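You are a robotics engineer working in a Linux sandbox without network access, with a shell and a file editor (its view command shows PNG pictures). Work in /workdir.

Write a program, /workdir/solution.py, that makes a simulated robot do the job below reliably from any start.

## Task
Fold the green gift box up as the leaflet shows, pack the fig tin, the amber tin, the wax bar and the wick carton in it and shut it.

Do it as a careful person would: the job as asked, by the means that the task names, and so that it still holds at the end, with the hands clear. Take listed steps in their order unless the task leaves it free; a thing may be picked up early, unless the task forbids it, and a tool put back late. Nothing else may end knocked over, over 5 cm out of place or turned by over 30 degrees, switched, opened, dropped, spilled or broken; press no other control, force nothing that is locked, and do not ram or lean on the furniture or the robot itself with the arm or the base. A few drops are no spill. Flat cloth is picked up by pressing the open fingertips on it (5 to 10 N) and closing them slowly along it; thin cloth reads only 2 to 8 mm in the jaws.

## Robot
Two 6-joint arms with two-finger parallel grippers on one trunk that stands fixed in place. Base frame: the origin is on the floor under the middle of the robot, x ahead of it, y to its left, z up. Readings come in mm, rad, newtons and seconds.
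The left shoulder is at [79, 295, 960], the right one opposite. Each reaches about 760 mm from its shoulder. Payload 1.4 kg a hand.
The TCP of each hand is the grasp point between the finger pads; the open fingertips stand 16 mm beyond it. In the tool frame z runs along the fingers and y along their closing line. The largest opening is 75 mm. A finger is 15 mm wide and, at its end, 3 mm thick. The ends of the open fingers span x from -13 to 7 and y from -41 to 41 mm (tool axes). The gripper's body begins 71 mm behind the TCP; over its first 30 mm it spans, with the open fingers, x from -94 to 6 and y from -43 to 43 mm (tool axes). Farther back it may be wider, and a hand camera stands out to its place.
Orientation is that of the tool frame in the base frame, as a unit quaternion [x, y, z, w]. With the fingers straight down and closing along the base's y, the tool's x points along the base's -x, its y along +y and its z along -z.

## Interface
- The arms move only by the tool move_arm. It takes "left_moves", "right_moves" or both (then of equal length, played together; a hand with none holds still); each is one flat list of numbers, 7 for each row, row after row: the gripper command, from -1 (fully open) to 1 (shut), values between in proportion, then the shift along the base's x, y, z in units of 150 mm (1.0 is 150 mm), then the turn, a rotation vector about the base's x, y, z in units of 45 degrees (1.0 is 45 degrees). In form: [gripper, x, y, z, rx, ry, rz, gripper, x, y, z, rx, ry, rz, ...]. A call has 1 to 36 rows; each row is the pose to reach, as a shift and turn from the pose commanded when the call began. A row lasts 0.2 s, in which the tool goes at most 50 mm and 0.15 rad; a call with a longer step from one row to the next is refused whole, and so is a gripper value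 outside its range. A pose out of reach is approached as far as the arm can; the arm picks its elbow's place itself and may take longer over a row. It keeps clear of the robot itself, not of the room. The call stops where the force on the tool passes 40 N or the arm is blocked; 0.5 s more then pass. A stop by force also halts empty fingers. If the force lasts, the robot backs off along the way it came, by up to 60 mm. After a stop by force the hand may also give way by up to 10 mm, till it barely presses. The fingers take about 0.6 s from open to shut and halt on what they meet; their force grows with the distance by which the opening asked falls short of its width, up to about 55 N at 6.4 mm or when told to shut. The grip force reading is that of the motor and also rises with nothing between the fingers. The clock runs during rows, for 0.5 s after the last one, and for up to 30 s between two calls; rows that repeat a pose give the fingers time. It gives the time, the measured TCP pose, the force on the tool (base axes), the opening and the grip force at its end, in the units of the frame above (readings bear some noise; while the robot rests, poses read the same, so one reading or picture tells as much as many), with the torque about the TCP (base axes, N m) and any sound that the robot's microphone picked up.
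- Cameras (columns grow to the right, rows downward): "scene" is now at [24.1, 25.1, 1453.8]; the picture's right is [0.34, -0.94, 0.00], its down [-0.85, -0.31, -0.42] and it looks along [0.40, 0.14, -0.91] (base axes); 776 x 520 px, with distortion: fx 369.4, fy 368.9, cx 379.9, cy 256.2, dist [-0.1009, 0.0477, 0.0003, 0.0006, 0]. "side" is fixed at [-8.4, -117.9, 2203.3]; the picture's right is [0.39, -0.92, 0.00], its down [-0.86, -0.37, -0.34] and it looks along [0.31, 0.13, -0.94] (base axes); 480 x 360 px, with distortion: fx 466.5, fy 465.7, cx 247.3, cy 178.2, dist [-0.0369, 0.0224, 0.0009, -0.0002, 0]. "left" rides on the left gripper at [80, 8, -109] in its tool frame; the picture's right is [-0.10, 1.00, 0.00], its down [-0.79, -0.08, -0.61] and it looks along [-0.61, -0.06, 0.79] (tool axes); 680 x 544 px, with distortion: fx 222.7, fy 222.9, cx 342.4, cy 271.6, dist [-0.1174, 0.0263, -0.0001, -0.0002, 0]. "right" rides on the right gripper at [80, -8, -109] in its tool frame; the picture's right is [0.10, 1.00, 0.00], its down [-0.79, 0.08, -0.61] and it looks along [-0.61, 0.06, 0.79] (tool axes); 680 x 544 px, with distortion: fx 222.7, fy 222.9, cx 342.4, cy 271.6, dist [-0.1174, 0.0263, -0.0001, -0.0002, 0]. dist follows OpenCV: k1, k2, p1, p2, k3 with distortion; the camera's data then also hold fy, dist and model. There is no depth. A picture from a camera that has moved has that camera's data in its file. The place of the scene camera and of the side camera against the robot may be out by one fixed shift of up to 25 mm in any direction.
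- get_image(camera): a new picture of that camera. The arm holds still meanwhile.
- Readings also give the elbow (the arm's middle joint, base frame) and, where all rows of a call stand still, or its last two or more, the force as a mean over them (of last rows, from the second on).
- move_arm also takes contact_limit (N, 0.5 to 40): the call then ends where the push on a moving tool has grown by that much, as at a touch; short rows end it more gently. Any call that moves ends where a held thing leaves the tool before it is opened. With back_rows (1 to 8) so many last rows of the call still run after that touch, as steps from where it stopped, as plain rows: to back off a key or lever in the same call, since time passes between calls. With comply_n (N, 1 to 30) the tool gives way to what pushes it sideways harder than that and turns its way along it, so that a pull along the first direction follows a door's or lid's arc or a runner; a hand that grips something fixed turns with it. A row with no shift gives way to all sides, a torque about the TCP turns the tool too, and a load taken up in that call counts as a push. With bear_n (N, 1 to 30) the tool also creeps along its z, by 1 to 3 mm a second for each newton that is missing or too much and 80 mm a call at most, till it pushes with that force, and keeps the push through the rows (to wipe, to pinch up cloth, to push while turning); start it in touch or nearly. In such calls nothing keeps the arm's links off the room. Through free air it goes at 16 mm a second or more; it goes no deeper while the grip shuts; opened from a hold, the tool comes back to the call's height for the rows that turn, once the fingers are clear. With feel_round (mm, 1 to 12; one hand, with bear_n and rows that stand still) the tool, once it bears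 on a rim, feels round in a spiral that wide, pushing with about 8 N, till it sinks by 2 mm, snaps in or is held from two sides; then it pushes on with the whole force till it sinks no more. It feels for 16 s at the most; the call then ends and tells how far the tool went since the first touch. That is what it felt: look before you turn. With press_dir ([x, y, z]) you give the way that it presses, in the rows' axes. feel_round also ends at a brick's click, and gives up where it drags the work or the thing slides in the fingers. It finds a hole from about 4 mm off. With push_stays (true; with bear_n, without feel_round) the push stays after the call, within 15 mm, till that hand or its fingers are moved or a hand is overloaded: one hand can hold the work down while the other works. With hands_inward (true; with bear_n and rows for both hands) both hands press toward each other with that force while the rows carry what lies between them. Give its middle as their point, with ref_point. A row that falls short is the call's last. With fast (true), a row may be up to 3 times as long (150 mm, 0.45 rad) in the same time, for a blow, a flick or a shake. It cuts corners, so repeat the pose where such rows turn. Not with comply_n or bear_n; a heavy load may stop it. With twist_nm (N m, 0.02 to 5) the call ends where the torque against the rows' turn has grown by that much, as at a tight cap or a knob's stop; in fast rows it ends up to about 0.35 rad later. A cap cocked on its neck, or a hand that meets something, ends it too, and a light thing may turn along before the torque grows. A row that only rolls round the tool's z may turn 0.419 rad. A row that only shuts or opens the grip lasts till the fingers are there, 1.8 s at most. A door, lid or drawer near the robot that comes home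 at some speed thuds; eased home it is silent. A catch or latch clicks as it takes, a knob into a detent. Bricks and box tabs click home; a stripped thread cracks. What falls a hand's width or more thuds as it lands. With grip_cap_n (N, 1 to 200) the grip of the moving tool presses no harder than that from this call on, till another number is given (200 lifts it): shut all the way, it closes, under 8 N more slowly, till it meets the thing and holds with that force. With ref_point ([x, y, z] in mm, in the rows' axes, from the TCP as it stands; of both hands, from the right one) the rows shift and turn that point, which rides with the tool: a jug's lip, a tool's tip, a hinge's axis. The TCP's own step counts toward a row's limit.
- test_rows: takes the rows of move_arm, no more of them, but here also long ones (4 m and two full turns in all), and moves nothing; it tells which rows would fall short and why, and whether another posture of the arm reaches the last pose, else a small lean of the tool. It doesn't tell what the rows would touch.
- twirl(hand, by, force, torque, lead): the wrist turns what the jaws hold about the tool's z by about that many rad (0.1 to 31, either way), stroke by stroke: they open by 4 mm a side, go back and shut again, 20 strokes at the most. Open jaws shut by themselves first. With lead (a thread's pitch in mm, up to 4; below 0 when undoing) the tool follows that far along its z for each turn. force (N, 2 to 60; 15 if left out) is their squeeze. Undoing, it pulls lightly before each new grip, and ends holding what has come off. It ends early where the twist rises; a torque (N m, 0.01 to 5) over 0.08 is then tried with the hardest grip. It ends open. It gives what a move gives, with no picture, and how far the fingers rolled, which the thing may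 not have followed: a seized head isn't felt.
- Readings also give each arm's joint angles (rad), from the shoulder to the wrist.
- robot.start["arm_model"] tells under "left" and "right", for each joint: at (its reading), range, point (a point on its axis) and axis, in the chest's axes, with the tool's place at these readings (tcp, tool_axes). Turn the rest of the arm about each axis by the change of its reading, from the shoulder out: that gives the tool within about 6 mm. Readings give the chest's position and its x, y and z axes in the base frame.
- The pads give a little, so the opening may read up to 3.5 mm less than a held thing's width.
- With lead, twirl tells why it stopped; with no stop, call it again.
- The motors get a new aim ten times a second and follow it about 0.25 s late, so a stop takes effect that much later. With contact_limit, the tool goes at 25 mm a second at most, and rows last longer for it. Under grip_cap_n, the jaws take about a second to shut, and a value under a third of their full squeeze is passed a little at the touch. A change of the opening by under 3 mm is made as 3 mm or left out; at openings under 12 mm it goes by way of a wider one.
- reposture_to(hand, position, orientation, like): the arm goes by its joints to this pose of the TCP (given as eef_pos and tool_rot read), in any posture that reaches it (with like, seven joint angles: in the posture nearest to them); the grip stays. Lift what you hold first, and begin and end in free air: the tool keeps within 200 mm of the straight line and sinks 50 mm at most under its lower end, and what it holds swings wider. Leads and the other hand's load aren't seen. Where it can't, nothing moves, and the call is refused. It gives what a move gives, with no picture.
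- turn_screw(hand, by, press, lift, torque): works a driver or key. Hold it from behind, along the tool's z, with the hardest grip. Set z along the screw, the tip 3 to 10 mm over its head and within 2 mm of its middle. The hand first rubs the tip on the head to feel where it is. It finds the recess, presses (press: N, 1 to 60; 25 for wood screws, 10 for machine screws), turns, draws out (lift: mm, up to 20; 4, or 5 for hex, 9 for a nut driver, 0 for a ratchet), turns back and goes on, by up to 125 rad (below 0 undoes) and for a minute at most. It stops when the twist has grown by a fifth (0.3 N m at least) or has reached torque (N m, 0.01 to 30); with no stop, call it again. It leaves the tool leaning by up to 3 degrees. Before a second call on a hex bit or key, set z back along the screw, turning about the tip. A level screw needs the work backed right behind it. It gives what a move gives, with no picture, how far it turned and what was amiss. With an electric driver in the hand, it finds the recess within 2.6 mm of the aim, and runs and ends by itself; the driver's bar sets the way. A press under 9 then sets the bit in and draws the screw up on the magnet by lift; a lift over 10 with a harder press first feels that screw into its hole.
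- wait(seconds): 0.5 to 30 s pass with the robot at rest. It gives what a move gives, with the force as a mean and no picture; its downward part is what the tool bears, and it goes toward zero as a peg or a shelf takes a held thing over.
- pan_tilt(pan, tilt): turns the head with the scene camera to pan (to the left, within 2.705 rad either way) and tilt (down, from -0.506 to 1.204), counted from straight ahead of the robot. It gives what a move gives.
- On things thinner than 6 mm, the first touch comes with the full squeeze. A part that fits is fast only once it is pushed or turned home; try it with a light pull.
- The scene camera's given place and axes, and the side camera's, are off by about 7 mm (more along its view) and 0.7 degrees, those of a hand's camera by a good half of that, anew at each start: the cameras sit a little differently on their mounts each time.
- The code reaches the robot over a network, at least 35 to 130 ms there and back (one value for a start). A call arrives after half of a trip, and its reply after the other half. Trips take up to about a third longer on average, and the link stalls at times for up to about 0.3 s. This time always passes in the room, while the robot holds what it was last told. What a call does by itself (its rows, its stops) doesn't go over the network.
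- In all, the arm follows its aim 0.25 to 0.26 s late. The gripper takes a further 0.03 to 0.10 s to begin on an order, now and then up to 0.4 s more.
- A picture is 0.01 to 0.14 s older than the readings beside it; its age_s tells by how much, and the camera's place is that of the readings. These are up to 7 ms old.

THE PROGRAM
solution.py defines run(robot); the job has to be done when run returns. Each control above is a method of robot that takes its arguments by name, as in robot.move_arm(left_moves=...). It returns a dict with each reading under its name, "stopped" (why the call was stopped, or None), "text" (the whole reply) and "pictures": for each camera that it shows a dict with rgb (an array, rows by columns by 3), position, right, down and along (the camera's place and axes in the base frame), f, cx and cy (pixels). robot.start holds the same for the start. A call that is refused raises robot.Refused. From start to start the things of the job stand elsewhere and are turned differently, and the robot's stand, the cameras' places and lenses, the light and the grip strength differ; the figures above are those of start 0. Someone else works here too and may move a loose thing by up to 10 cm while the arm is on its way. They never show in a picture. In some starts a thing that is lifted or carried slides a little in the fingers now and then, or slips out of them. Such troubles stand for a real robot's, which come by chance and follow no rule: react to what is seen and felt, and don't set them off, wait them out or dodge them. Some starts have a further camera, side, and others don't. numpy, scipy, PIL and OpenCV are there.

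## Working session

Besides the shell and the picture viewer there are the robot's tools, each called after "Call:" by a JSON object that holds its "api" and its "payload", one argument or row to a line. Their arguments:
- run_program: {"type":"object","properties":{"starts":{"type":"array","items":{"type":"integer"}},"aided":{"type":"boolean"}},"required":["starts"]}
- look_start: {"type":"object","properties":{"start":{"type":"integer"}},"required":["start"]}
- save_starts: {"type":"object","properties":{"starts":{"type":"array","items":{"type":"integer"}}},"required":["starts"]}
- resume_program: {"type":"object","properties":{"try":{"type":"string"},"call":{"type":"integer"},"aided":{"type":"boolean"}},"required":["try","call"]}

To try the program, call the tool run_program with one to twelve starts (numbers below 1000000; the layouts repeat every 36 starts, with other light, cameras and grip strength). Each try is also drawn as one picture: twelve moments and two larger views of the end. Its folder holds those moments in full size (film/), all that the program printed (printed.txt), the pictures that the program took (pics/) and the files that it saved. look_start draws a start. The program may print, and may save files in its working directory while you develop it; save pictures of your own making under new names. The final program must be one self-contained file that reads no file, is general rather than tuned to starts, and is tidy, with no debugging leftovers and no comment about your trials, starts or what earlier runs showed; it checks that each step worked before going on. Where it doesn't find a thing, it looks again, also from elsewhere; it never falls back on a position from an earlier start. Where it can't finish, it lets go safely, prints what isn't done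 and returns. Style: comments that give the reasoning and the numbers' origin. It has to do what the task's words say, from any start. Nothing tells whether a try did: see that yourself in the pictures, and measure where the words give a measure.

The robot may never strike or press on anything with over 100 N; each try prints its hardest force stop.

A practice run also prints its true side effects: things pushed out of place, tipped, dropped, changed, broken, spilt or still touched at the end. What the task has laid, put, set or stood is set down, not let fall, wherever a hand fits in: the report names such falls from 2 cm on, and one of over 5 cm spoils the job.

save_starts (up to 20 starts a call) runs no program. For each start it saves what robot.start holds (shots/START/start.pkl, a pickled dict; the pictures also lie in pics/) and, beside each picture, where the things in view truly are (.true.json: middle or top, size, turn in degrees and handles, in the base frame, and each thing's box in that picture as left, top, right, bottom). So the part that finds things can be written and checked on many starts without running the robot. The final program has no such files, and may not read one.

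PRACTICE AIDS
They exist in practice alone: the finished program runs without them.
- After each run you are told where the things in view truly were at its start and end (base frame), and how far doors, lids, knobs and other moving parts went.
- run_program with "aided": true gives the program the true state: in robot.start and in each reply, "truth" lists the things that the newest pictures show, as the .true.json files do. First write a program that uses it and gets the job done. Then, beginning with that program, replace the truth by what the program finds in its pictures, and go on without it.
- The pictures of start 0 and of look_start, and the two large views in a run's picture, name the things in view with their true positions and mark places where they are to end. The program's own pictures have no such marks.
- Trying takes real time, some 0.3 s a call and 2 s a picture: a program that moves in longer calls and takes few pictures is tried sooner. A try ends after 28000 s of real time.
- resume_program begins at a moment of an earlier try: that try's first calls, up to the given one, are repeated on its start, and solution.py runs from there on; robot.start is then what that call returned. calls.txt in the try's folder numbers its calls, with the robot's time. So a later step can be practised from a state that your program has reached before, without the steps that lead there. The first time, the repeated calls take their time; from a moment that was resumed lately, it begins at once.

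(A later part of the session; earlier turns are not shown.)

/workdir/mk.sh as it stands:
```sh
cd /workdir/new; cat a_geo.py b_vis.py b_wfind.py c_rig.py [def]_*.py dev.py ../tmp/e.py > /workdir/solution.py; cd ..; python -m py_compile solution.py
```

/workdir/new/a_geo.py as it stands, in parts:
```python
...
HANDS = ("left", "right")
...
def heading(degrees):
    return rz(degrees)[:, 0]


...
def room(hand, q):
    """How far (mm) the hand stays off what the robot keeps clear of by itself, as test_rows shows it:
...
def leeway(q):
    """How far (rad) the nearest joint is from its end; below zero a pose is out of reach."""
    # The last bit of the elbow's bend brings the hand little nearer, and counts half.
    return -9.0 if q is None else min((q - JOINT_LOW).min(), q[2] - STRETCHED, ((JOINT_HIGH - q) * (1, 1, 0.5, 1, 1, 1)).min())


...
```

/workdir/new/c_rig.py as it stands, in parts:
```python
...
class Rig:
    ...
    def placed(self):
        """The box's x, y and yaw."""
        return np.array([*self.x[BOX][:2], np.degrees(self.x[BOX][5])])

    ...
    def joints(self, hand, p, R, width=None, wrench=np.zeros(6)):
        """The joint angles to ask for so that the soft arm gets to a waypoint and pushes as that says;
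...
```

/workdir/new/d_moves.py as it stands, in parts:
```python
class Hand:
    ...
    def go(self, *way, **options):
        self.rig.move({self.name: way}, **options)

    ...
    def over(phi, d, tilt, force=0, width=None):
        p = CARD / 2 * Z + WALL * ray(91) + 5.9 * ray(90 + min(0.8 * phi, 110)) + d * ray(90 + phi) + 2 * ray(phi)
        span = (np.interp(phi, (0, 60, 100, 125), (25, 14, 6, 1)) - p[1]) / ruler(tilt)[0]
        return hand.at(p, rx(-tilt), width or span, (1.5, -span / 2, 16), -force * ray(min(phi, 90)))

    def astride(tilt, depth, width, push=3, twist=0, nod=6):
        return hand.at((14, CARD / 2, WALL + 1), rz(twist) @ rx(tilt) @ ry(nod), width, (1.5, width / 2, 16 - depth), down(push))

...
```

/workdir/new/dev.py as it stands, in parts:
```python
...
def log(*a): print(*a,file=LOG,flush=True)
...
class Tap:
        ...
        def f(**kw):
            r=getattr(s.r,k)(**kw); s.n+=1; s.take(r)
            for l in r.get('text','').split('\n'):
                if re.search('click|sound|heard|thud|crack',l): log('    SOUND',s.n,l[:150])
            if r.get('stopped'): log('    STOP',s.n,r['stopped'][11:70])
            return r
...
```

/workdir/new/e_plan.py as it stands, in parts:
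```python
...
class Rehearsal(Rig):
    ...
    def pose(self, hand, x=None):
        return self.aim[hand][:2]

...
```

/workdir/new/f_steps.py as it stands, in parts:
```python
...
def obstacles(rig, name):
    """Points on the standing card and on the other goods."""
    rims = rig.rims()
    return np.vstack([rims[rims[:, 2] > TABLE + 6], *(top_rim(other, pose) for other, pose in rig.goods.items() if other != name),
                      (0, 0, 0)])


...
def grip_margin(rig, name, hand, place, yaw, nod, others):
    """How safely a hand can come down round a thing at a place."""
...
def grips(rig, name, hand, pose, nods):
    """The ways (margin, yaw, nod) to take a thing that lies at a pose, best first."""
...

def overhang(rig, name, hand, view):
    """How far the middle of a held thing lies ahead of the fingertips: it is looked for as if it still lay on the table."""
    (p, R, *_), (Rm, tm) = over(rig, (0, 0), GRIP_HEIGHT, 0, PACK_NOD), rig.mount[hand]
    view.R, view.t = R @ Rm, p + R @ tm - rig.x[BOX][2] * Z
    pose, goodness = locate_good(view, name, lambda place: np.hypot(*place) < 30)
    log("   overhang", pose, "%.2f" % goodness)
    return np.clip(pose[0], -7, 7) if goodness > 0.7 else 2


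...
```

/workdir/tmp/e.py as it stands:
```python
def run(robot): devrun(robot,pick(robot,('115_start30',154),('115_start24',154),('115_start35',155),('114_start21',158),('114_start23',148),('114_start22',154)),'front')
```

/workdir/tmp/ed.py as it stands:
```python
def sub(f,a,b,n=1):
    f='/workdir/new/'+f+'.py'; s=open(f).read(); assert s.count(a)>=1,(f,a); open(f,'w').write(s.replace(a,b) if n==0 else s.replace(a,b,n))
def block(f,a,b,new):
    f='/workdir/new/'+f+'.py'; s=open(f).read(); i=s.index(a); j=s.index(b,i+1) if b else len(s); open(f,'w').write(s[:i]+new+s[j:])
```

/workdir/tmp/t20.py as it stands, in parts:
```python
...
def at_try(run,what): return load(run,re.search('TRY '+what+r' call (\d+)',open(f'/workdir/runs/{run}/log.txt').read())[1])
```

```bash
cd /workdir; python - <<'E'
import sys; sys.path.insert(0,'tmp')
from ed import *
block('d_moves','''    for tilt, depth, force, twist, nod in ((6, 35''','''    hand.go(astride(2, 42, 20), rest=3)''','''    for tilt, twist in ((6, 0), (9, 0), (9, -5), (9, -9)):
        hand.go(astride(tilt, 35, 12.5, 0, twist), turn=0.02, rest=2)
    for nod, force in ((14, 5), (19, 8), (22, 8), (24, 9), (26, 10)):
        if "click" not in rig.heard:
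            hand.go(astride(9, min(42, 26 + nod), 12.5, force, -3, nod), turn=0.03, rest=2)
    hand.go(astride(6, 42, 12.5), turn=0.06)
''')
E
for d in runs/115_*; do echo "$d $(grep -E 'overhang' $d/log.txt | head -2 | awk '{printf "%s",$0}' | sed 's/overhang//g') $(grep FINAL $d/log.txt | grep -oE '\[.*\]')"; done; ./U 115_start32 "TRY pack the fig" "=> pack the fig" 150; cat new/b_wfind.py | sed -n '/^GOODS/,$p'
```

```text
runs/115_start24     [6 2 -42] 0.93    [5 2 3] 0.94 [-26 -41 11] [32 -44 11] [2 47 10] [0 5 10]
runs/115_start25     [7 1 -13] 0.91    [5 2 3] 0.91 [-23 -43 11] [32 -44 11] [1 48 10] [1 6 10]
runs/115_start26     [6 1 10] 0.95    [6 2 -2] 0.93 [-21 -43 11] [35 -42 11] [1 49 10] [2 6 10]
runs/115_start27     [5 2 -0] 0.94    [6 2 3] 0.95 [-27 -43 11] [29 -43 11] [0 48 10] [-1 5 10]
runs/115_start28     [4 1 13] 0.94    [4 2 14] 0.94 [-26 -41 11] [32 -41 11] [2 48 10] [1 5 10]
runs/115_start29     [3 2 182] 0.95    [4 1 2] 0.93 [-24 -43 11] [30 -43 11] [1 49 10] [3 6 10]
runs/115_start30  [300 -103 8] [353 -37 8] [-290 -102 8] [-316 62 8]
runs/115_start31     [7 1 -4] 0.93    [6 2 -4] 0.94 [-28 -41 11] [33 -42 11] [1 47 10] [2 5 10]
runs/115_start32     [-5 1 -1] 0.91    [2 2 -3] 0.95 [-33 -40 11] [27 -40 11] [-1 49 10] [2 7 10]
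runs/115_start33     [6 2 -27] 0.94    [3 2 -0] 0.95 [-23 -42 11] [34 -44 11] [-1 48 10] [-278 -69 8]
runs/115_start34     [10 1 2] 0.93    [2 1 5] 0.93 [-26 -40 11] [31 -42 11] [1 47 10] [4 4 10]
runs/115_start35     [6 2 -11] 0.95    [4 2 3] 0.95 [-22 -44 11] [33 -43 11] [1 46 10] [2 4 10]
TRY pack the fig tin 0 call 358
359  r [375 176 55] is [375 175 55] F [-1 0 2] w72.1 g0  
   sight 360 fig tin 0.93 [544 -266 -0] off [-13 -16] z 749.0 tilt 0
361  r [376 175 12] is [376 174 13] F [0 0 1] w72.1 g0  
362  r [376 175 3] is [376 175 4] F [-0 -0 1] w72.1 g0  
363  r [376 175 3] is [378 175 3] F [-0 -1 1] w48.2 g14  
364  r [-28 -40 70] is [-26 -43 65] F [-5 4 -1] w48.2 g13  
   look 365 r  113/145 [-0 1 -1] box [321 83] -82 off [9 -4 -2] -1.4  
   overhang [-5 1 -1] 0.91
366  r [-33 -40 14] is [-32 -42 14] F [1 -0 1] w48.2 g13  
367  r [-33 -40 3] is [-33 -42 14] F [2 -0 6] w48.2 g13  
368  r [-33 -40 4] is [-34 -41 14] F [1 -0 2] w54.0 g0  
369  r [-33 -40 70] is [-31 -42 66] F [0 -1 -2] w54.0 g0  
   sight 370 fig tin 0.93 [274 117 74] off [-2 7] z 752.0 tilt 0
  => pack the fig tin True | rs=92 rfe=90 lfe=90 ls=89 rbe=90 fw=89 wt=88 iw=91 bw=23 lbe=91 rw=94 lw=95 f=54
GOODS = {
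    "fig tin": (drum(49, 19), -23, 26, 0.3),
    "amber tin": (drum(49, 19), 54, 12, 0.8),
    "wax bar": (brick(70, 36, 18), 76, 24, 0.17),
    "wick carton": (brick(88, 30, 18), 26, 15, 0.7),
}


def plan_view(view, image):
    """A one-channel image of a view, laid on the table; nan where the table is out of sight."""
    px = view.project(PLAN).astype(np.float32)
    # The top of the arms' plate reaches to x = 170 at z = 855.
    over_plate = view.t[0] + (PLAN[..., 0] - view.t[0]) * (view.t[2] - 855) / (view.t[2] - TABLE) < 182
    hidden = ~view.shows(PLAN) | over_plate & (view.t[0] < 170)
    return np.where(hidden, np.nan, cv2.remap(image, px[..., 0], px[..., 1], cv2.INTER_LINEAR))


def greenness(view):
    """In plan: 1 on green, -1 on what is light and not green, 0 where a dark hand may hide something."""
    r, g, _ = np.moveaxis(view.rgb, -1, 0)
    green = (g - r) / (g + r + 10) > 0.09
    return np.nan_to_num(plan_view(view, np.where(green, 1, -1.0 * (g > 0.45 * view.light)).astype(np.float32)))


def cast(view, polygons, pose, corner, size):
    """The cells, counted from a corner, that polygons at a pose (x, y, yaw) cover as seen from the view."""
    cells = np.zeros(size, np.float32)
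    for polygon in polygons:
        p = polygon @ rz(pose[2]).T + (*pose[:2], TABLE)
        p = view.t + (p - view.t) * ((TABLE - view.t[2]) / (p[:, 2:] - view.t[2]))
        cv2.fillPoly(cells, [np.round(16 * (p[:, 1::-1] - corner[::-1]) / CELL).astype(np.int32)], 1, shift=4)
    return cells


def locate(view, green, polygons, guess, yaws, half=110):
    """The pose (x, y, yaw) at which polygons best cover the green and have none round them, and the
    share of their area that is then seen to be green. The guess only sets the perspective."""
    padded, best = cv2.copyMakeBorder(green, *[half] * 4, cv2.BORDER_CONSTANT), (-np.inf,)
    for yaw in yaws:
        inside = cast(view, polygons, (*guess[:2], yaw), np.array(guess[:2]) - half * CELL, (2 * half + 1,) * 2)
        score = cv2.matchTemplate(padded, 2 * inside - cv2.dilate(inside, np.ones((7, 7))), cv2.TM_CCORR)
        i, j = np.unravel_index(score.argmax(), score.shape)
        if score[i, j] > best[0]:
            seen = padded[i:i + 2 * half + 1, j:j + 2 * half + 1][inside > 0] > 0.5
            best = score[i, j], np.array([*PLAN[i, j, :2], yaw]), seen.mean()
    return best[1:]


def card(folds):
    """All panels' outlines in the box's frame."""
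    return [np.c_[PANELS[name][3], 0 * PANELS[name][3][:, 0]] @ R.T + t for name, (R, t) in frames(folds).items()]


def locate_box(view, folds, guess):
    green, polygons = greenness(view), card(folds)
    pose, _ = locate(view, green, polygons, guess, range(0, 360, 6))
    return locate(view, green, polygons, pose, pose[2] + np.arange(-6, 7))


def locate_leaflet(view, box):
    green = greenness(view) * (1 - cv2.dilate(cast(view, card({}), box, PLAN[0, 0, :2], PLAN.shape[:2]), np.ones((5, 5))))
    pose = 600, 150
    for step in (8, 4, 2):
        pose, share = locate(view, green, DRAWINGS, pose, range(-24, 25, step), 130)
    return pose, share


def locate_table(view, inside):
    """The table's near right corner: where a rectangle of its size has the most contrast along its edges."""
    level = plan_view(view, np.log(view.rgb.mean(-1) + 5))
    m, n = TABLE_SIZE // CELL
    rise = [np.nan_to_num(np.roll(level, -1, axis) - np.roll(level, 1, axis)) for axis in (0, 1)]
    across, along = (cv2.GaussianBlur(cv2.boxFilter(np.clip(r, -0.15, 0.15), -1, size, anchor=(0, 0), normalize=False), (3, 3), 0)
                     for r, size in zip(rise, ((n, 1), (1, m))))
    score = across[:-m, :-n] - across[m:, :-n] + along[:-m, :-n] - 0.5 * along[:-m, n:]
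    corners = PLAN[:-m, :-n, :2]
    for point in inside:
        score[((corners > point) | (corners + TABLE_SIZE < point)).any(-1)] = -np.inf
    return corners[np.unravel_index(score.argmax(), score.shape)]


def patches(view, name):
    """Outlines (pixels) of the patches that have a thing's hue, cut at several strengths of colour."""
    _, hue, spread, chroma = GOODS[name]
    r, g, b = np.moveaxis(cv2.GaussianBlur(view.rgb, (0, 0), 0.7) / (view.rgb.mean(-1, keepdims=True) + 5), -1, 0)
    colour = (r - g + 1j * ((r + g) / 2 - b)) * np.exp(-1j * np.radians(hue))
    for share in (0.25, 0.4, 0.55, 0.7):
        mask = ((np.abs(np.angle(colour, True)) < spread) & (np.abs(colour) > share * chroma)).astype(np.uint8)
        mask = cv2.morphologyEx(cv2.morphologyEx(mask, cv2.MORPH_CLOSE, np.ones((3, 3))), cv2.MORPH_OPEN, np.ones((4, 4)))
        for outline in cv2.findContours(mask, cv2.RETR_EXTERNAL, cv2.CHAIN_APPROX_NONE)[0]:
            if len(outline) > 30 and outline.min() > 0 and (outline.max(0) + 1 < mask.shape[::-1]).all():
                yield outline[:, 0].astype(np.float32)


def hull(view, corners):
    px = view.project(corners)
    return px[cv2.convexHull(px.astype(np.float32), returnPoints=False)[:, 0]]


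def outside(polygon, points):
    """How far points lie outside a convex polygon; negative inside it."""
    normal = (np.roll(polygon, -1, 0) - polygon)[:, ::-1] * (1, -1)
    normal /= np.linalg.norm(normal, axis=1, keepdims=True) + 1e-9
    return (points @ normal.T - (polygon * normal).sum(1)).max(1)


def on_level(view, pixels, z):
    """Where the rays of pixels meet a level plane."""
    rays = view.rays(pixels)
    return view.t[:2] + rays[:, :2] * ((z - view.t[2]) / np.minimum(rays[:, 2:], -1e-3))


def fit_good(view, outline, shape, start, glare):
    """Fits the outline of a thing that lies flat to a patch; with glare, its top may lack from the patch
    in part or whole. Returns its x, y and yaw, and how well the two cover each other (1 at best)."""
    points, doubt = outline[::1 + len(outline) // 80], np.array([20, 20, 30])

    def outlines(pose):
        corners = shape @ rz(pose[2]).T + (*pose[:2], TABLE + shape[:, 2].max())
        return hull(view, corners), hull(view, corners[shape[:, 2] > 0])

    def misses(x):
        # A patch ends half a pixel inside the true outline, give or take x[0].
        whole, top = outlines(start + doubt * x[1:])
        miss = outside(whole, points) + 0.5 + 0.3 * x[0]
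        if glare:
            miss = np.maximum(miss, np.minimum(0.5 - outside(top, points), 0))
        return np.r_[miss / (1 + miss ** 2 / 2) ** 0.3, x]

    def areas(pose):
        patch, whole, top = (cv2.fillPoly(np.zeros(view.rgb.shape[:2], np.uint8), [np.round(16 * p).astype(np.int32)], 1, shift=4) > 0
                             for p in (outline, *outlines(pose)))
        return (patch & ~top, whole & ~top) if glare else (patch, whole)

    patch, thing = areas(start)
    if not 0.5 < patch.sum() / (thing.sum() + 1) < 1.5:
        return None, 0
    pose = start + doubt * least_squares(misses, np.zeros(4), max_nfev=25).x[1:]
    patch, thing = areas(pose)
    return pose, (patch & thing).sum() / ((patch | thing).sum() + 1)


def locate_good(view, name, allowed):
    """A thing that lies flat, with its middle at an allowed place: its x, y, yaw and the goodness of the fit."""
    shape, fits = GOODS[name][0], [(None, 0)]
    for outline in patches(view, name):
        middle, (a, b), yaw = cv2.minAreaRect(on_level(view, outline, TABLE + shape[:, 2].max()).astype(np.float32))
        if max(a, b) < 200 and allowed(np.array(middle)):
            fits.append(fit_good(view, outline, shape, np.array([*middle, yaw + 90 * (a < b)]), False))
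            # A tin's lid may mirror the window and then has no colour; from close by, its wall tells enough.
            # The foot of that wall lies one radius nearer to the camera than the middle.
            if "tin" in name and len(outline) > 70:
                foot, away = on_level(view, outline, TABLE), (middle - view.t[:2]) / np.linalg.norm(middle - view.t[:2])
                middle = middle + away * (((foot - middle) @ away).min() + shape[:, 0].max())
                fits.append(fit_good(view, outline, shape, np.array([*middle, 0]), True))
    return max(fits, key=lambda fit: fit[1])
```

```bash
cd /workdir; python - <<'E'
import sys; sys.path.insert(0,'tmp')
from ed import *
sub('f_steps','''    log("   overhang", pose, "%.2f" % goodness)
    return np.clip(pose[0], -7, 7) if goodness > 0.7 else 2''','''    # A thing that has slid down in the fingers looks as if it lay farther back, so that is not believed.
    return np.clip(pose[0], 2, 9) if goodness > 0.7 else 4''')
E
sh mk.sh; cat tmp/t20.py; cat new/e_plan.py; grep -E "^(TRY|PLAN|END|  =>)|sight.*wick" runs/115_start33/log.txt | cut -c1-150 | grep -E "wick|PLAN|END|wax"
```

```text
import sys,pickle,glob,re; sys.path.insert(0,'/workdir')
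import os; os.chdir('/workdir/tmp')
from solution import *
def load(run,name):
    r=Rig.__new__(Rig); r.adrift=set(); r.barred={h:[] for h in HANDS}; d=pickle.load(open(f'/workdir/runs/{run}/state_{name}.pkl','rb')); r.__dict__.update(d); return r
def at_try(run,what): return load(run,re.search('TRY '+what+r' call (\d+)',open(f'/workdir/runs/{run}/log.txt').read())[1])
# ---------------------------------------------------------------- planning

def inside_table(rig, points):
    """How far points lie inside the table's edges."""
    return np.minimum(points[..., :2] - rig.table, rig.table + TABLE_SIZE - points[..., :2]).min(-1)


def off_leaflet(rig, points):
    """How far points stay off the leaflet and the space behind it."""
    x, y, z = ((points - (*rig.leaflet[:2], TABLE)) @ rz(rig.leaflet[2])).T
    c, s = SHEET[1, 2], SHEET[1, 0]
    return np.max([z * s - x * c, -y, y - SHEET_SIZE[0], z - SHEET_SIZE[1] * c], 0).min()


def margin(rig, hand, p, R, *rest):
    """How safe a waypoint is: 1 with ample reach and room, 0 at a limit. Walls and furniture stand some
    100 mm beyond the table's ends and right behind it."""
    q = rig.joints(hand, p, R, *rest)
    if q is None or any(np.abs(q - barred).max() < 0.15 for barred in rig.barred[hand]):
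        return -60
    points = np.vstack([p + HULL @ R.T, p])
    x, y, z = (points - (*rig.table, TABLE)).T
    return min(leeway(q) / 0.15, room(hand, q) / 10, z[:-1].min() / 10, off_leaflet(rig, points) / 25,
               (TABLE_SIZE[0] - x.max()) / 20, (y.min() + 100) / 20, (TABLE_SIZE[1] + 100 - y.max()) / 20)


class Rehearsal(Rig):
    """Goes through moves without the robot, and notes what they ask of the hands and where the card is."""

    def __init__(self, pose, folds, moves, *how):
        self.x, self.P, self.stand = np.zeros(36), np.zeros((36, 36)), np.array(pose, float)
        self.folds, self.play, self.parked = {**dict.fromkeys(FOLDS, 0), **folds}, {}, set(HANDS)
        self.aim, self.clamped, self.heard = {}, False, ""
        self.moments, self.card, self.pressed = [], [], [self.stand * (1, 1, 0)]
        self.place(pose)
        self.card.append(self.rims())
        moves(self, *how)

    def pose(self, hand, x=None):
        return self.aim[hand][:2]

    def look(self, name, loose=None, guesses=()):
        self.card.append(self.rims())
        for guess in guesses[:1] * (len(guesses) == 2):
            self.folds.update(guess)

    def within_reach(self, hand, waypoint):
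        return waypoint

    def park(self, hand):
        self.parked.add(hand)

    def move(self, ways, **_):
        self.parked -= set(ways)
        for hand, way in ways.items():
            for waypoint in way:
                self.aim[hand] = p, R, _, wrench = waypoint
                self.pressed += [p + R @ TIP] * int(wrench[2] < -5.5)
                self.moments.append([(name, *self.aim[name]) for name in (hand, OTHER[hand]) if name not in self.parked])

    def drive(self, hand, way, most, **_):
        self.move({hand: way})
        return 0

    def opening(self, hand):
        return 0

    def unsure(self, *_):
        pass

    def shift(self, pose):
        """The turn and shift that take the rehearsal to another pose of the box."""
        B = rz(pose[2] - self.stand[2])
        return B, (*pose[:2], 0) - B @ (*self.stand[:2], 0)

    def margin(self, rig, pose, least=-np.inf):
        """The least margin of all moments, up to 1; the count ends once it is below least."""
        B, t = self.shift(pose)
        worst = min(1, off_leaflet(rig, np.vstack(self.card) @ B.T + t) / 20, inside_table(rig, self.pressed @ B.T + t).min() / 8)
        for moment in self.moments:
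            ways = [(hand, B @ p + t, B @ R, width, np.r_[B @ wrench[:3], B @ wrench[3:]]) for hand, p, R, width, wrench in moment]
            worst = min(worst, margin(rig, *ways[0]))
            if len(ways) == 2 and worst > -9:
                worst = min(worst, (cdist(*(bones(way[0], rig.joints(*way)) for way in ways)).min() - APART) / 20)
            if worst < least:
                break
        return worst

    def footprint(self, pose):
        """Points of the table that the card covers or that the hands pass lower over than a tin is high."""
        points = np.vstack([*self.card, *(np.vstack([p + HULL @ R.T, p + R @ TIP]) for (_, p, R, *_), *_ in self.moments)])
        B, t = self.shift(pose)
        return (points[points[:, 2] < TABLE + 34] @ B.T + t)[:, :2]


APART = 105


def choose_stand(rig, rehearsals, wish, toll=0.0):
    """The pose of the box at which rehearsed moves have the best margin, less a price for its distance
    from a wish and a toll for leaving that at all."""
    poses = np.array(list(product(range(300, 471, 10), range(-140, 141, 20), wish[2] + np.arange(-24, 25, 6))))
    prices = np.linalg.norm((poses - wish) / (300, 300, 40), axis=1) + toll * (poses != wish).any(1)
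    best = -np.inf, wish
    for price, pose in zip(np.sort(prices), poses[prices.argsort()]):
        worst = 1
        for rehearsal in rehearsals:
            if worst - price > best[0]:
                worst = min(worst, rehearsal.margin(rig, pose, best[0] + price))
        best = max(best, (worst - price, pose), key=lambda option: option[0])
    return best[1]


def swept(folds, start, end):
    """Points of the table that the card covers on its way from one pose to another."""
    points = rim_points(frames(folds), RIM_POINT[::5], RIM_PANEL[::5])
    points = np.vstack([points[points[:, 2] < 34], (0, 0, 0), (175, 0, 0) if not folds.get("back wall") else (0, 0, 0)])
    return np.vstack([(points @ rz(yaw).T)[:, :2] + (x, y) for x, y, yaw in np.linspace(start, end, 16)])


   sight 22 wick carton 0.94 [198 345 83] off [-10 -6] z 749.0 tilt 0
PLAN [148 -288] [520 268 8] ('left', ('left', 0, 0), ('left', 0, 0, 0)) [364 87 -10]1.0 [400   0   0]1.0 [400   0   0]1.0 [400   0   0]1.0 [400   0   
TRY put the wax bar aside 0 call 135
  => put the wax bar aside True | rfe=92 rs=76 lfe=92 ls=76 rbe=91 lbe=91
TRY pack the wax bar 0 call 338
  => pack the wax bar True | rfe=90 rs=89 lfe=90 fw=89 wt=89 ls=89 iw=90 rbe=90 bw=20 lbe=91 rw=95 lw=96 f=55
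TRY pack the wick carton 0 call 351
END Unfinished there is no place to put the wick carton out of the way
```

```bash
cd /workdir; cat > tmp/t46.py <<'E'
from t20 import *
r=at_try('115_start33','pack the wick carton 0'); name='wick carton'; pose=r.goods[name]; print(pose,r.placed(),r.goods)
others=obstacles(r,name)
for hand in HANDS[:1]:
  for off in (0,-15,15):
    for yaw in (pose[2],pose[2]+180):
        out=[]
        for nod in (-45,-30,-15,0,10,20,30,38,44,48):
            pl=pose+off*heading(pose[2])
            p,R=over(r,pl,3,yaw,nod)[:2]; q=r.joints(hand,p,R); q2=r.joints(hand,p+60*Z,R)
            out.append('%5.1f(%.0f,%.0f|%.0f,%.0f)'%(grip_margin(r,name,hand,pl,yaw,nod,others),leeway(q)*100,room(hand,q) if q is not None else 0,leeway(q2)*100,room(hand,q2) if q2 is not None else 0))
        print(off,round(yaw),*out)
print(grips(r,name,'left',pose,(-30,-15,0,10,20,30,38,44,48))[:4])
E
cd tmp; python t46.py
```

```text
[198 345 83] [309 80 -82] {'fig tin': array([263, 103, 111]), 'amber tin': array([274, 44, 98]), 'wax bar': array([361, 75, 98]), 'wick carton': array([198, 345, 83])}
0 83  -1.6(44,-15|42,-16)  -1.7(33,-17|34,-13)  -2.0(23,-20|26,-15)  -2.2(14,-22|19,-6)  -2.4(9,-24|15,-8)  -2.6(6,-26|13,-12)  -2.8(6,-28|12,-18)  -3.0(7,-30|12,-25)  -3.1(9,-31|11,-29)  -3.1(-2,-31|-2,-30)
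0 263  -4.1(22,-41|20,-41)  -4.0(12,-40|14,-40)  -3.8(7,-38|12,-29)  -3.5(7,-35|13,-6)  -3.3(9,-33|15,-6)  -3.1(-5,-31|-5,-10)  -2.8(-25,-28|-25,-16)  -2.7(-39,-27|-39,-19)  -3.3(-49,-25|-49,-18)  -3.7(-55,-24|-55,-18)
-15 83  -1.8(41,-18|39,-18)  -2.0(30,-20|31,-16)  -2.2(20,-22|23,-17)  -2.5(12,-25|17,-6)  -2.7(8,-27|14,-8)  -2.9(6,-29|13,-12)  -3.1(7,-31|13,-18)  -3.2(9,-32|14,-25)  -3.3(-2,-33|-2,-30)  -3.4(-14,-34|-14,-32)
-15 263  -4.4(24,-43|22,-44)  -4.3(15,-42|16,-43)  -4.0(8,-40|13,-29)  -3.7(6,-37|13,-6)  -3.5(8,-35|14,-6)  -3.3(4,-33|4,-10)  -3.1(-18,-31|-18,-16)  -2.9(-34,-29|-34,-21)  -3.0(-44,-27|-44,-21)  -3.4(-51,-26|-51,-20)
15 83  -1.3(47,-13|46,-13)  -1.5(36,-15|37,-12)  -1.7(25,-17|28,-13)  -2.0(16,-20|21,-5)  -2.2(11,-22|16,-7)  -2.4(7,-24|13,-12)  -2.6(5,-26|11,-18)  -2.7(6,-27|11,-24)  -2.8(7,-28|12,-27)  -2.9(9,-29|13,-27)
15 263  -3.8(19,-38|17,-38)  -3.8(11,-37|12,-38)  -3.5(6,-35|11,-29)  -3.2(7,-32|13,-6)  -3.0(8,-30|8,-6)  -2.8(-13,-28|-13,-10)  -2.6(-31,-26|-31,-16)  -2.9(-44,-24|-44,-17)  -3.5(-53,-23|-53,-16)  -3.9(-59,-22|-59,-16)
[(np.float64(-1.1125421895439835), np.float64(82.56988723646768), -30), (np.float64(-1.4590084768360014), np.float64(82.56988723646768), -15), (np.float64(-1.8749967333075985), np.float64(82.56988723646768), 0), (np.float64(-2.2067825349791352), np.float64(82.56988723646768), 10)]
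```

View /workdir/runs/115_start33/film.png

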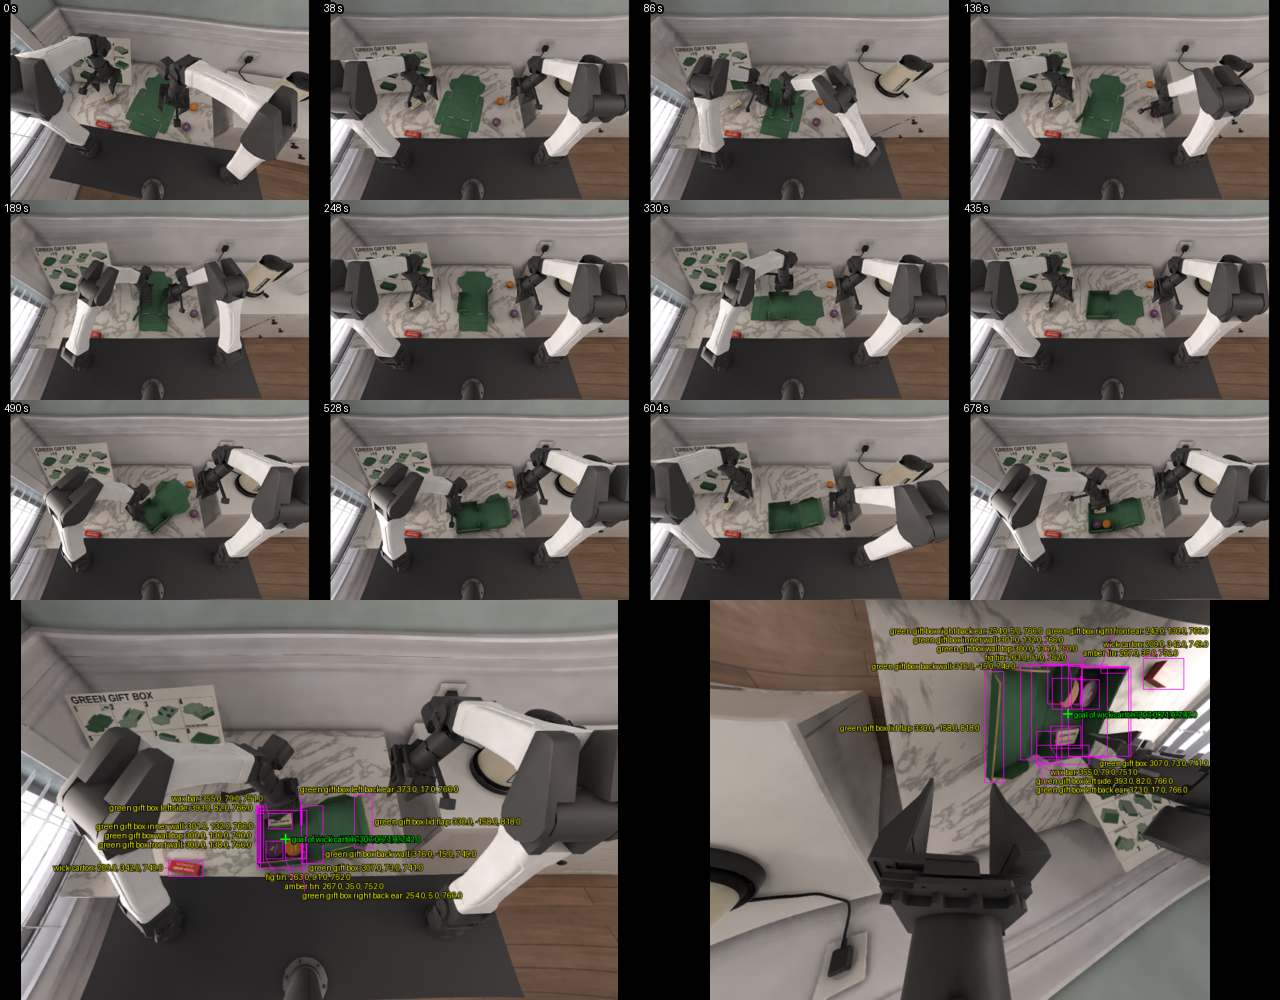

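```bash
cd /workdir; for s in 29 34; do grep -E "^PLAN" runs/115_start$s/log.txt | cut -c1-120;  awk '/TRY fold the (left|right) side/,/SAVED sides/' runs/115_start$s/log.txt | sed "s/ w0.0 g[34].//; s/^ \. //" | grep -v "left the tool" | grep -E "TRY|=>|BLOCK|look| w[1-9]" | cut -c1-135 | head -64; done
```

```text
PLAN [196 -456] [552 96 -6] ('right', ('right', 0, 0), ('right', 0, 0, 0)) [398 -78 -17]1.0 [370 -40  -6]1.0 [400 -60   
TRY fold the right side 0 call 22
23  r [0 -103 76] is [-1 -103 77] F [-0 -2 0] w74.9 g0  
24  r [0 -103 11] is [-2 -103 13] F [-1 -1 2] w74.9 g0  
   look 25 r  99/102 [-1 -1 0] box [397 -78] -17 off [-2 -6 -1] -0.3  
26  r [-0 -101 0] is [-4 -104 -2] F [0 -1 25] w66.0 g6  
27  r [-0 -96 14] is [-4 -95 11] F [0 0 20] w46.2 g0  rs=13
28  r [0 -99 55] is [-1 -100 54] F [1 2 -1] w74.9 g0  
29  r [6 -152 116] is [5 -152 114] F [2 1 -0] w74.9 g0  
   look 34 r  117/122 [3 0 -0] box [396 -77] -18 off [-4 -5 -1] -0.5 rs=13(13) 
   look 47 s  335/347  box [396 -78] -17 off [-4 -6 -1] -0.2 rfe=-37(-37) rbe=-37(-37) rs=91(90) 
  => fold the right side True | rfe=-37 rs=90 rbe=-37
TRY fold the left side 0 call 47
48  r [0 -85 79] is [0 -85 78] F [-3 -3 0] w39.9 g0  
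   look 49 r  171/174 [-1 -0 -0] box [397 -78] -17 off [-3 -6 -1] -0.2  
50  r [-0 -86 21] is [-0 -87 21] F [1 1 1] w39.9 g0  
51  r [-0 -86 21] is [-1 -87 21] F [0 0 2] w1.7 g51  
52  r [-21 -57 21] is [-21 -57 21] F [-3 -4 1] w1.7 g52  BOX[374 -36 741 -6 0]
53  r [0 -86 79] is [-3 -87 76] F [-0 0 -2] w39.6 g0  
   look 54 r  159/166 [-1 -0 -0] box [371 -40] -6 off [-3 -4 -1] -0.4  
55  r [8 -185 115] is [6 -187 113] F [1 1 -2] w39.6 g0  
56  l [-0 103 76] is [-4 104 75] F [-4 1 -1] w74.9 g0  
57  l [-0 103 11] is [-4 104 11] F [0 0 2] w74.9 g0  
   look 58 l  162/173 [-1 0 1] box [373 -41] -7 off [-1 -5 -1] -0.6  
59  l [-0 100 0] is [-7 103 -3] F [2 -0 26] w65.7 g5  
60  l [0 96 14] is [-5 90 10] F [-0 -1 21] w40.3 g0  BOX[375 -34 741 -6 0]
61  l [0 99 55] is [1 102 53] F [3 -3 -2] w74.6 g0  
62  l [-45 262 116] is [-45 265 115] F [4 0 -2] w74.6 g0  
   look 67 l  177/180 [0 -1 1] box [372 -40] -7 off [-3 -7 -1] -1.0 ls=-0(0) 
BLOCKED the left side lies too flat for a finger to get under it
   look 72 s  311/331  box [373 -39] -7 off [-2 -6 -1] -0.9 ls=0(0) lfe=-3(0) lbe=-1(0) 
  => fold the left side False | rfe=-37 rs=89 rbe=-37
TRY fold the left side 1 call 72
73  l [-0 103 76] is [-4 101 76] F [-3 2 -1] w74.9 g0  
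74  l [-0 103 11] is [-2 101 11] F [0 -0 0] w74.9 g0  
   look 75 l  152/166 [1 -2 -1] box [373 -38] -7 off [-2 -5 -1] -0.8  
76  l [-0 100 0] is [-6 100 -2] F [2 -1 24] w65.0 g2  
77  l [-0 96 14] is [-7 99 19] F [1 -1 22] w56.4 g0 ['stops so far: 1, the hardest at 40 N', 'stopped in row 8 (left hand): the force o
BLOCKED stopped in row 8 (left hand): the force on the tool passed its limit at 40 N (the readings are from after the stop); the comman
78  l [-7 99 19] is [-6 102 22] F [1 -0 2] w74.9 g0 ['stops so far: 1, the hardest at 40 N'] 
79  l [-46 259 116] is [-46 259 110] F [-0 -1 0] w74.9 g0 ['stops so far: 1, the hardest at 40 N'] 
   look 80 s  310/331  box [373 -40] -7 off [-2 -3 -1] -0.5 ls=26(14) lfe=-5(0) lbe=-4(0) OFF
  => fold the left side False | ls=14 rfe=-37 rs=89 rbe=-37
TRY fold the left side 2 call 80
   look 85 l  163/185 [3 1 1] box [371 -42] -6 off [-4 -5 -1] -0.4 ls=14(14) 
   look 98 s  318/343  box [372 -42] -6 off [-3 -5 -1] -0.5 ls=89(87) lfe=-27(-27) lbe=-18(-27) OFF
  => fold the left side True | lfe=-27 ls=87 rfe=-37 rs=89 lbe=-27 rbe=-37
PLAN [204 -496] [580 60 0] ('right', ('right', 0, 0), ('left', 0, 15, 70)) [463 -109 -76]1.0 [340 -60  -6]1.0 [390 -80  
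TRY fold the right side 0 call 33
34  r [-0 -103 76] is [2 -105 76] F [1 -3 0] w74.9 g0  
35  r [-0 -103 11] is [-1 -105 10] F [-0 0 1] w74.9 g0  
   look 36 r  127/132 [0 -0 0] box [463 -109] -76 off [5 1 -0] -0.3  
37  r [-0 -101 0] is [2 -107 -3] F [2 -2 26] w65.7 g2  
38  r [-0 -96 14] is [1 -87 1] F [1 2 19] w9.9 g0  BOX[451 -112 741 -75 0]
39  r [-0 -99 55] is [-1 -97 53] F [1 4 -1] w74.6 g0  
40  r [88 -129 115] is [88 -129 114] F [1 5 -1] w74.6 g0  
   look 45 l  123/129 [-5 4 -2] box [461 -109] -75 off [10 3 -0] 0.6 rs=-2(0) 
BLOCKED the right side lies too flat for a finger to get under it
   look 50 s  265/268  box [457 -109] -76 off [6 3 -0] 0.0 rs=2(0) rfe=-2(0) rbe=-1(0) 
  => fold the right side False | 
TRY fold the right side 1 call 50
51  r [-0 -103 76] is [0 -102 76] F [1 -0 0] w74.9 g0  
52  r [-0 -103 11] is [-1 -103 12] F [1 1 0] w74.9 g0  
   look 53 r  131/137 [-0 1 -0] box [456 -110] -76 off [5 2 0] 0.0  
54  r [-0 -100 0] is [2 -106 -3] F [2 -2 26] w65.3 g3  
55  r [-0 -96 14] is [-0 -90 7] F [1 2 20] w33.3 g0  BOX[448 -112 741 -75 0]
56  r [-0 -99 55] is [0 -100 54] F [-0 6 -1] w74.9 g0  
57  r [88 -122 115] is [89 -122 115] F [2 5 -0] w74.9 g0  
   look 62 l  124/130 [-1 0 -1] box [456 -110] -76 off [8 2 0] 0.2 rs=3(1) 
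BLOCKED the right side lies too flat for a finger to get under it
   look 67 s  266/269  box [454 -110] -76 off [5 2 0] -0.9 rs=3(1) rfe=-2(0) rbe=-1(0) 
  => fold the right side False | 
TRY fold the right side 2 call 67
68  r [0 -103 76] is [-1 -103 76] F [1 -0 -1] w74.9 g0  
69  r [0 -103 11] is [-2 -103 12] F [1 0 1] w74.9 g0  
   look 70 r  132/138 [-0 -0 -0] box [454 -110] -76 off [5 2 0] -0.9  
71  r [0 -100 0] is [2 -107 -3] F [1 -1 24] w66.3 g7  
72  r [0 -96 14] is [0 -99 11] F [0 2 20] w49.2 g0  rs=14
73  r [-0 -99 55] is [-0 -98 56] F [-0 3 -1] w74.6 g0  BOX[450 -112 741 -76 0]
74  r [88 -121 115] is [87 -122 113] F [1 6 -0] w74.6 g0  
   look 79 l  121/130 [0 -2 -0] box [456 -110] -76 off [6 2 0] 0.1 rs=15(14) 
   look 92 s  323/341  box [457 -109] -77 off [5 2 0] -0.5 rs=83(84) rfe=-6(-5) rbe=-5(-5) 
  => fold the right side True | rbe=-5 rs=84 rfe=-5
TRY put the wick carton aside 0 call 92
93  l [-199 -119 55] is [-199 -119 54] F [-0 0 2] w53.1 g0  
BLOCKED the wick carton is not where it was
95  l [-199 -119 55] is [-200 -119 53] F [-1 -0 1] w74.9 g0  
96  l [-348 -18 115] is [-349 -18 113] F [-0 -1 -2] w74.9 g0  
  => put the wick carton aside False | rbe=-5 rs=84 rfe=-5
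TRY put the wick carton aside 1 call 97
98  l [-256 -123 55] is [-257 -123 55] F [-0 0 1] w52.1 g0  
100  l [-255 -126 12] is [-256 -126 12] F [-1 1 2] w52.1 g0  
101  l [-255 -126 3] is [-256 -127 2] F [-0 0 2] w52.1 g0  
102  l [-255 -126 3] is [-257 -129 2] F [-1 -0 1] w29.4 g9  
103  l [-425 -101 35] is [-426 -100 35] F [0 1 -2] w29.4 g8  
104  l [-425 -101 14] is [-426 -103 13] F [2 -1 2] w29.4 g8  
105  l [-425 -101 3] is [-426 -103 3] F [-1 0 1] w29.4 g8  
106  l [-425 -101 4] is [-426 -104 3] F [-0 1 -1] w45.5 g0  
107  l [-425 -101 70] is [-426 -99 70] F [-0 -0 -1] w45.5 g0  
  => put the wick carton aside True | rbe=-5 rs=84 rfe=-5
TRY fold the left side 0 call 108
109  l [-348 -18 115] is [-347 -18 113] F [-1 -2 -1] w45.5 g0  
110  r [-0 -96 78] is [-1 -95 78] F [-0 5 -0] w39.9 g0  
   look 111 r  179/183 [2 -2 -0] box [457 -108] -77 off [5 3 0] -0.6  
112  r [0 -89 20] is [-0 -90 20] F [1 0 2] w39.9 g0  
113  r [0 -89 20] is [-0 -90 20] F [0 -1 2] w1.7 g54  
114  r [7 -131 21] is [7 -131 21] F [0 -1 1] w1.7 g54  rs=90 BOX[340 -61 741 -6 0]
115  r [0 -86 79] is [1 -85 79] F [3 1 -1] w39.6 g0  rs=84
   look 116 r  161/172 [-1 -1 -0] box [340 -59] -6 off [-0 2 0] -0.2  
117  r [36 -162 114] is [38 -163 116] F [-2 -0 -1] w39.6 g0  
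118  l [-0 103 76] is [-2 101 77] F [-1 0 -1] w74.6 g0  
119  l [-0 103 11] is [-1 102 11] F [1 -1 2] w74.6 g0  
```

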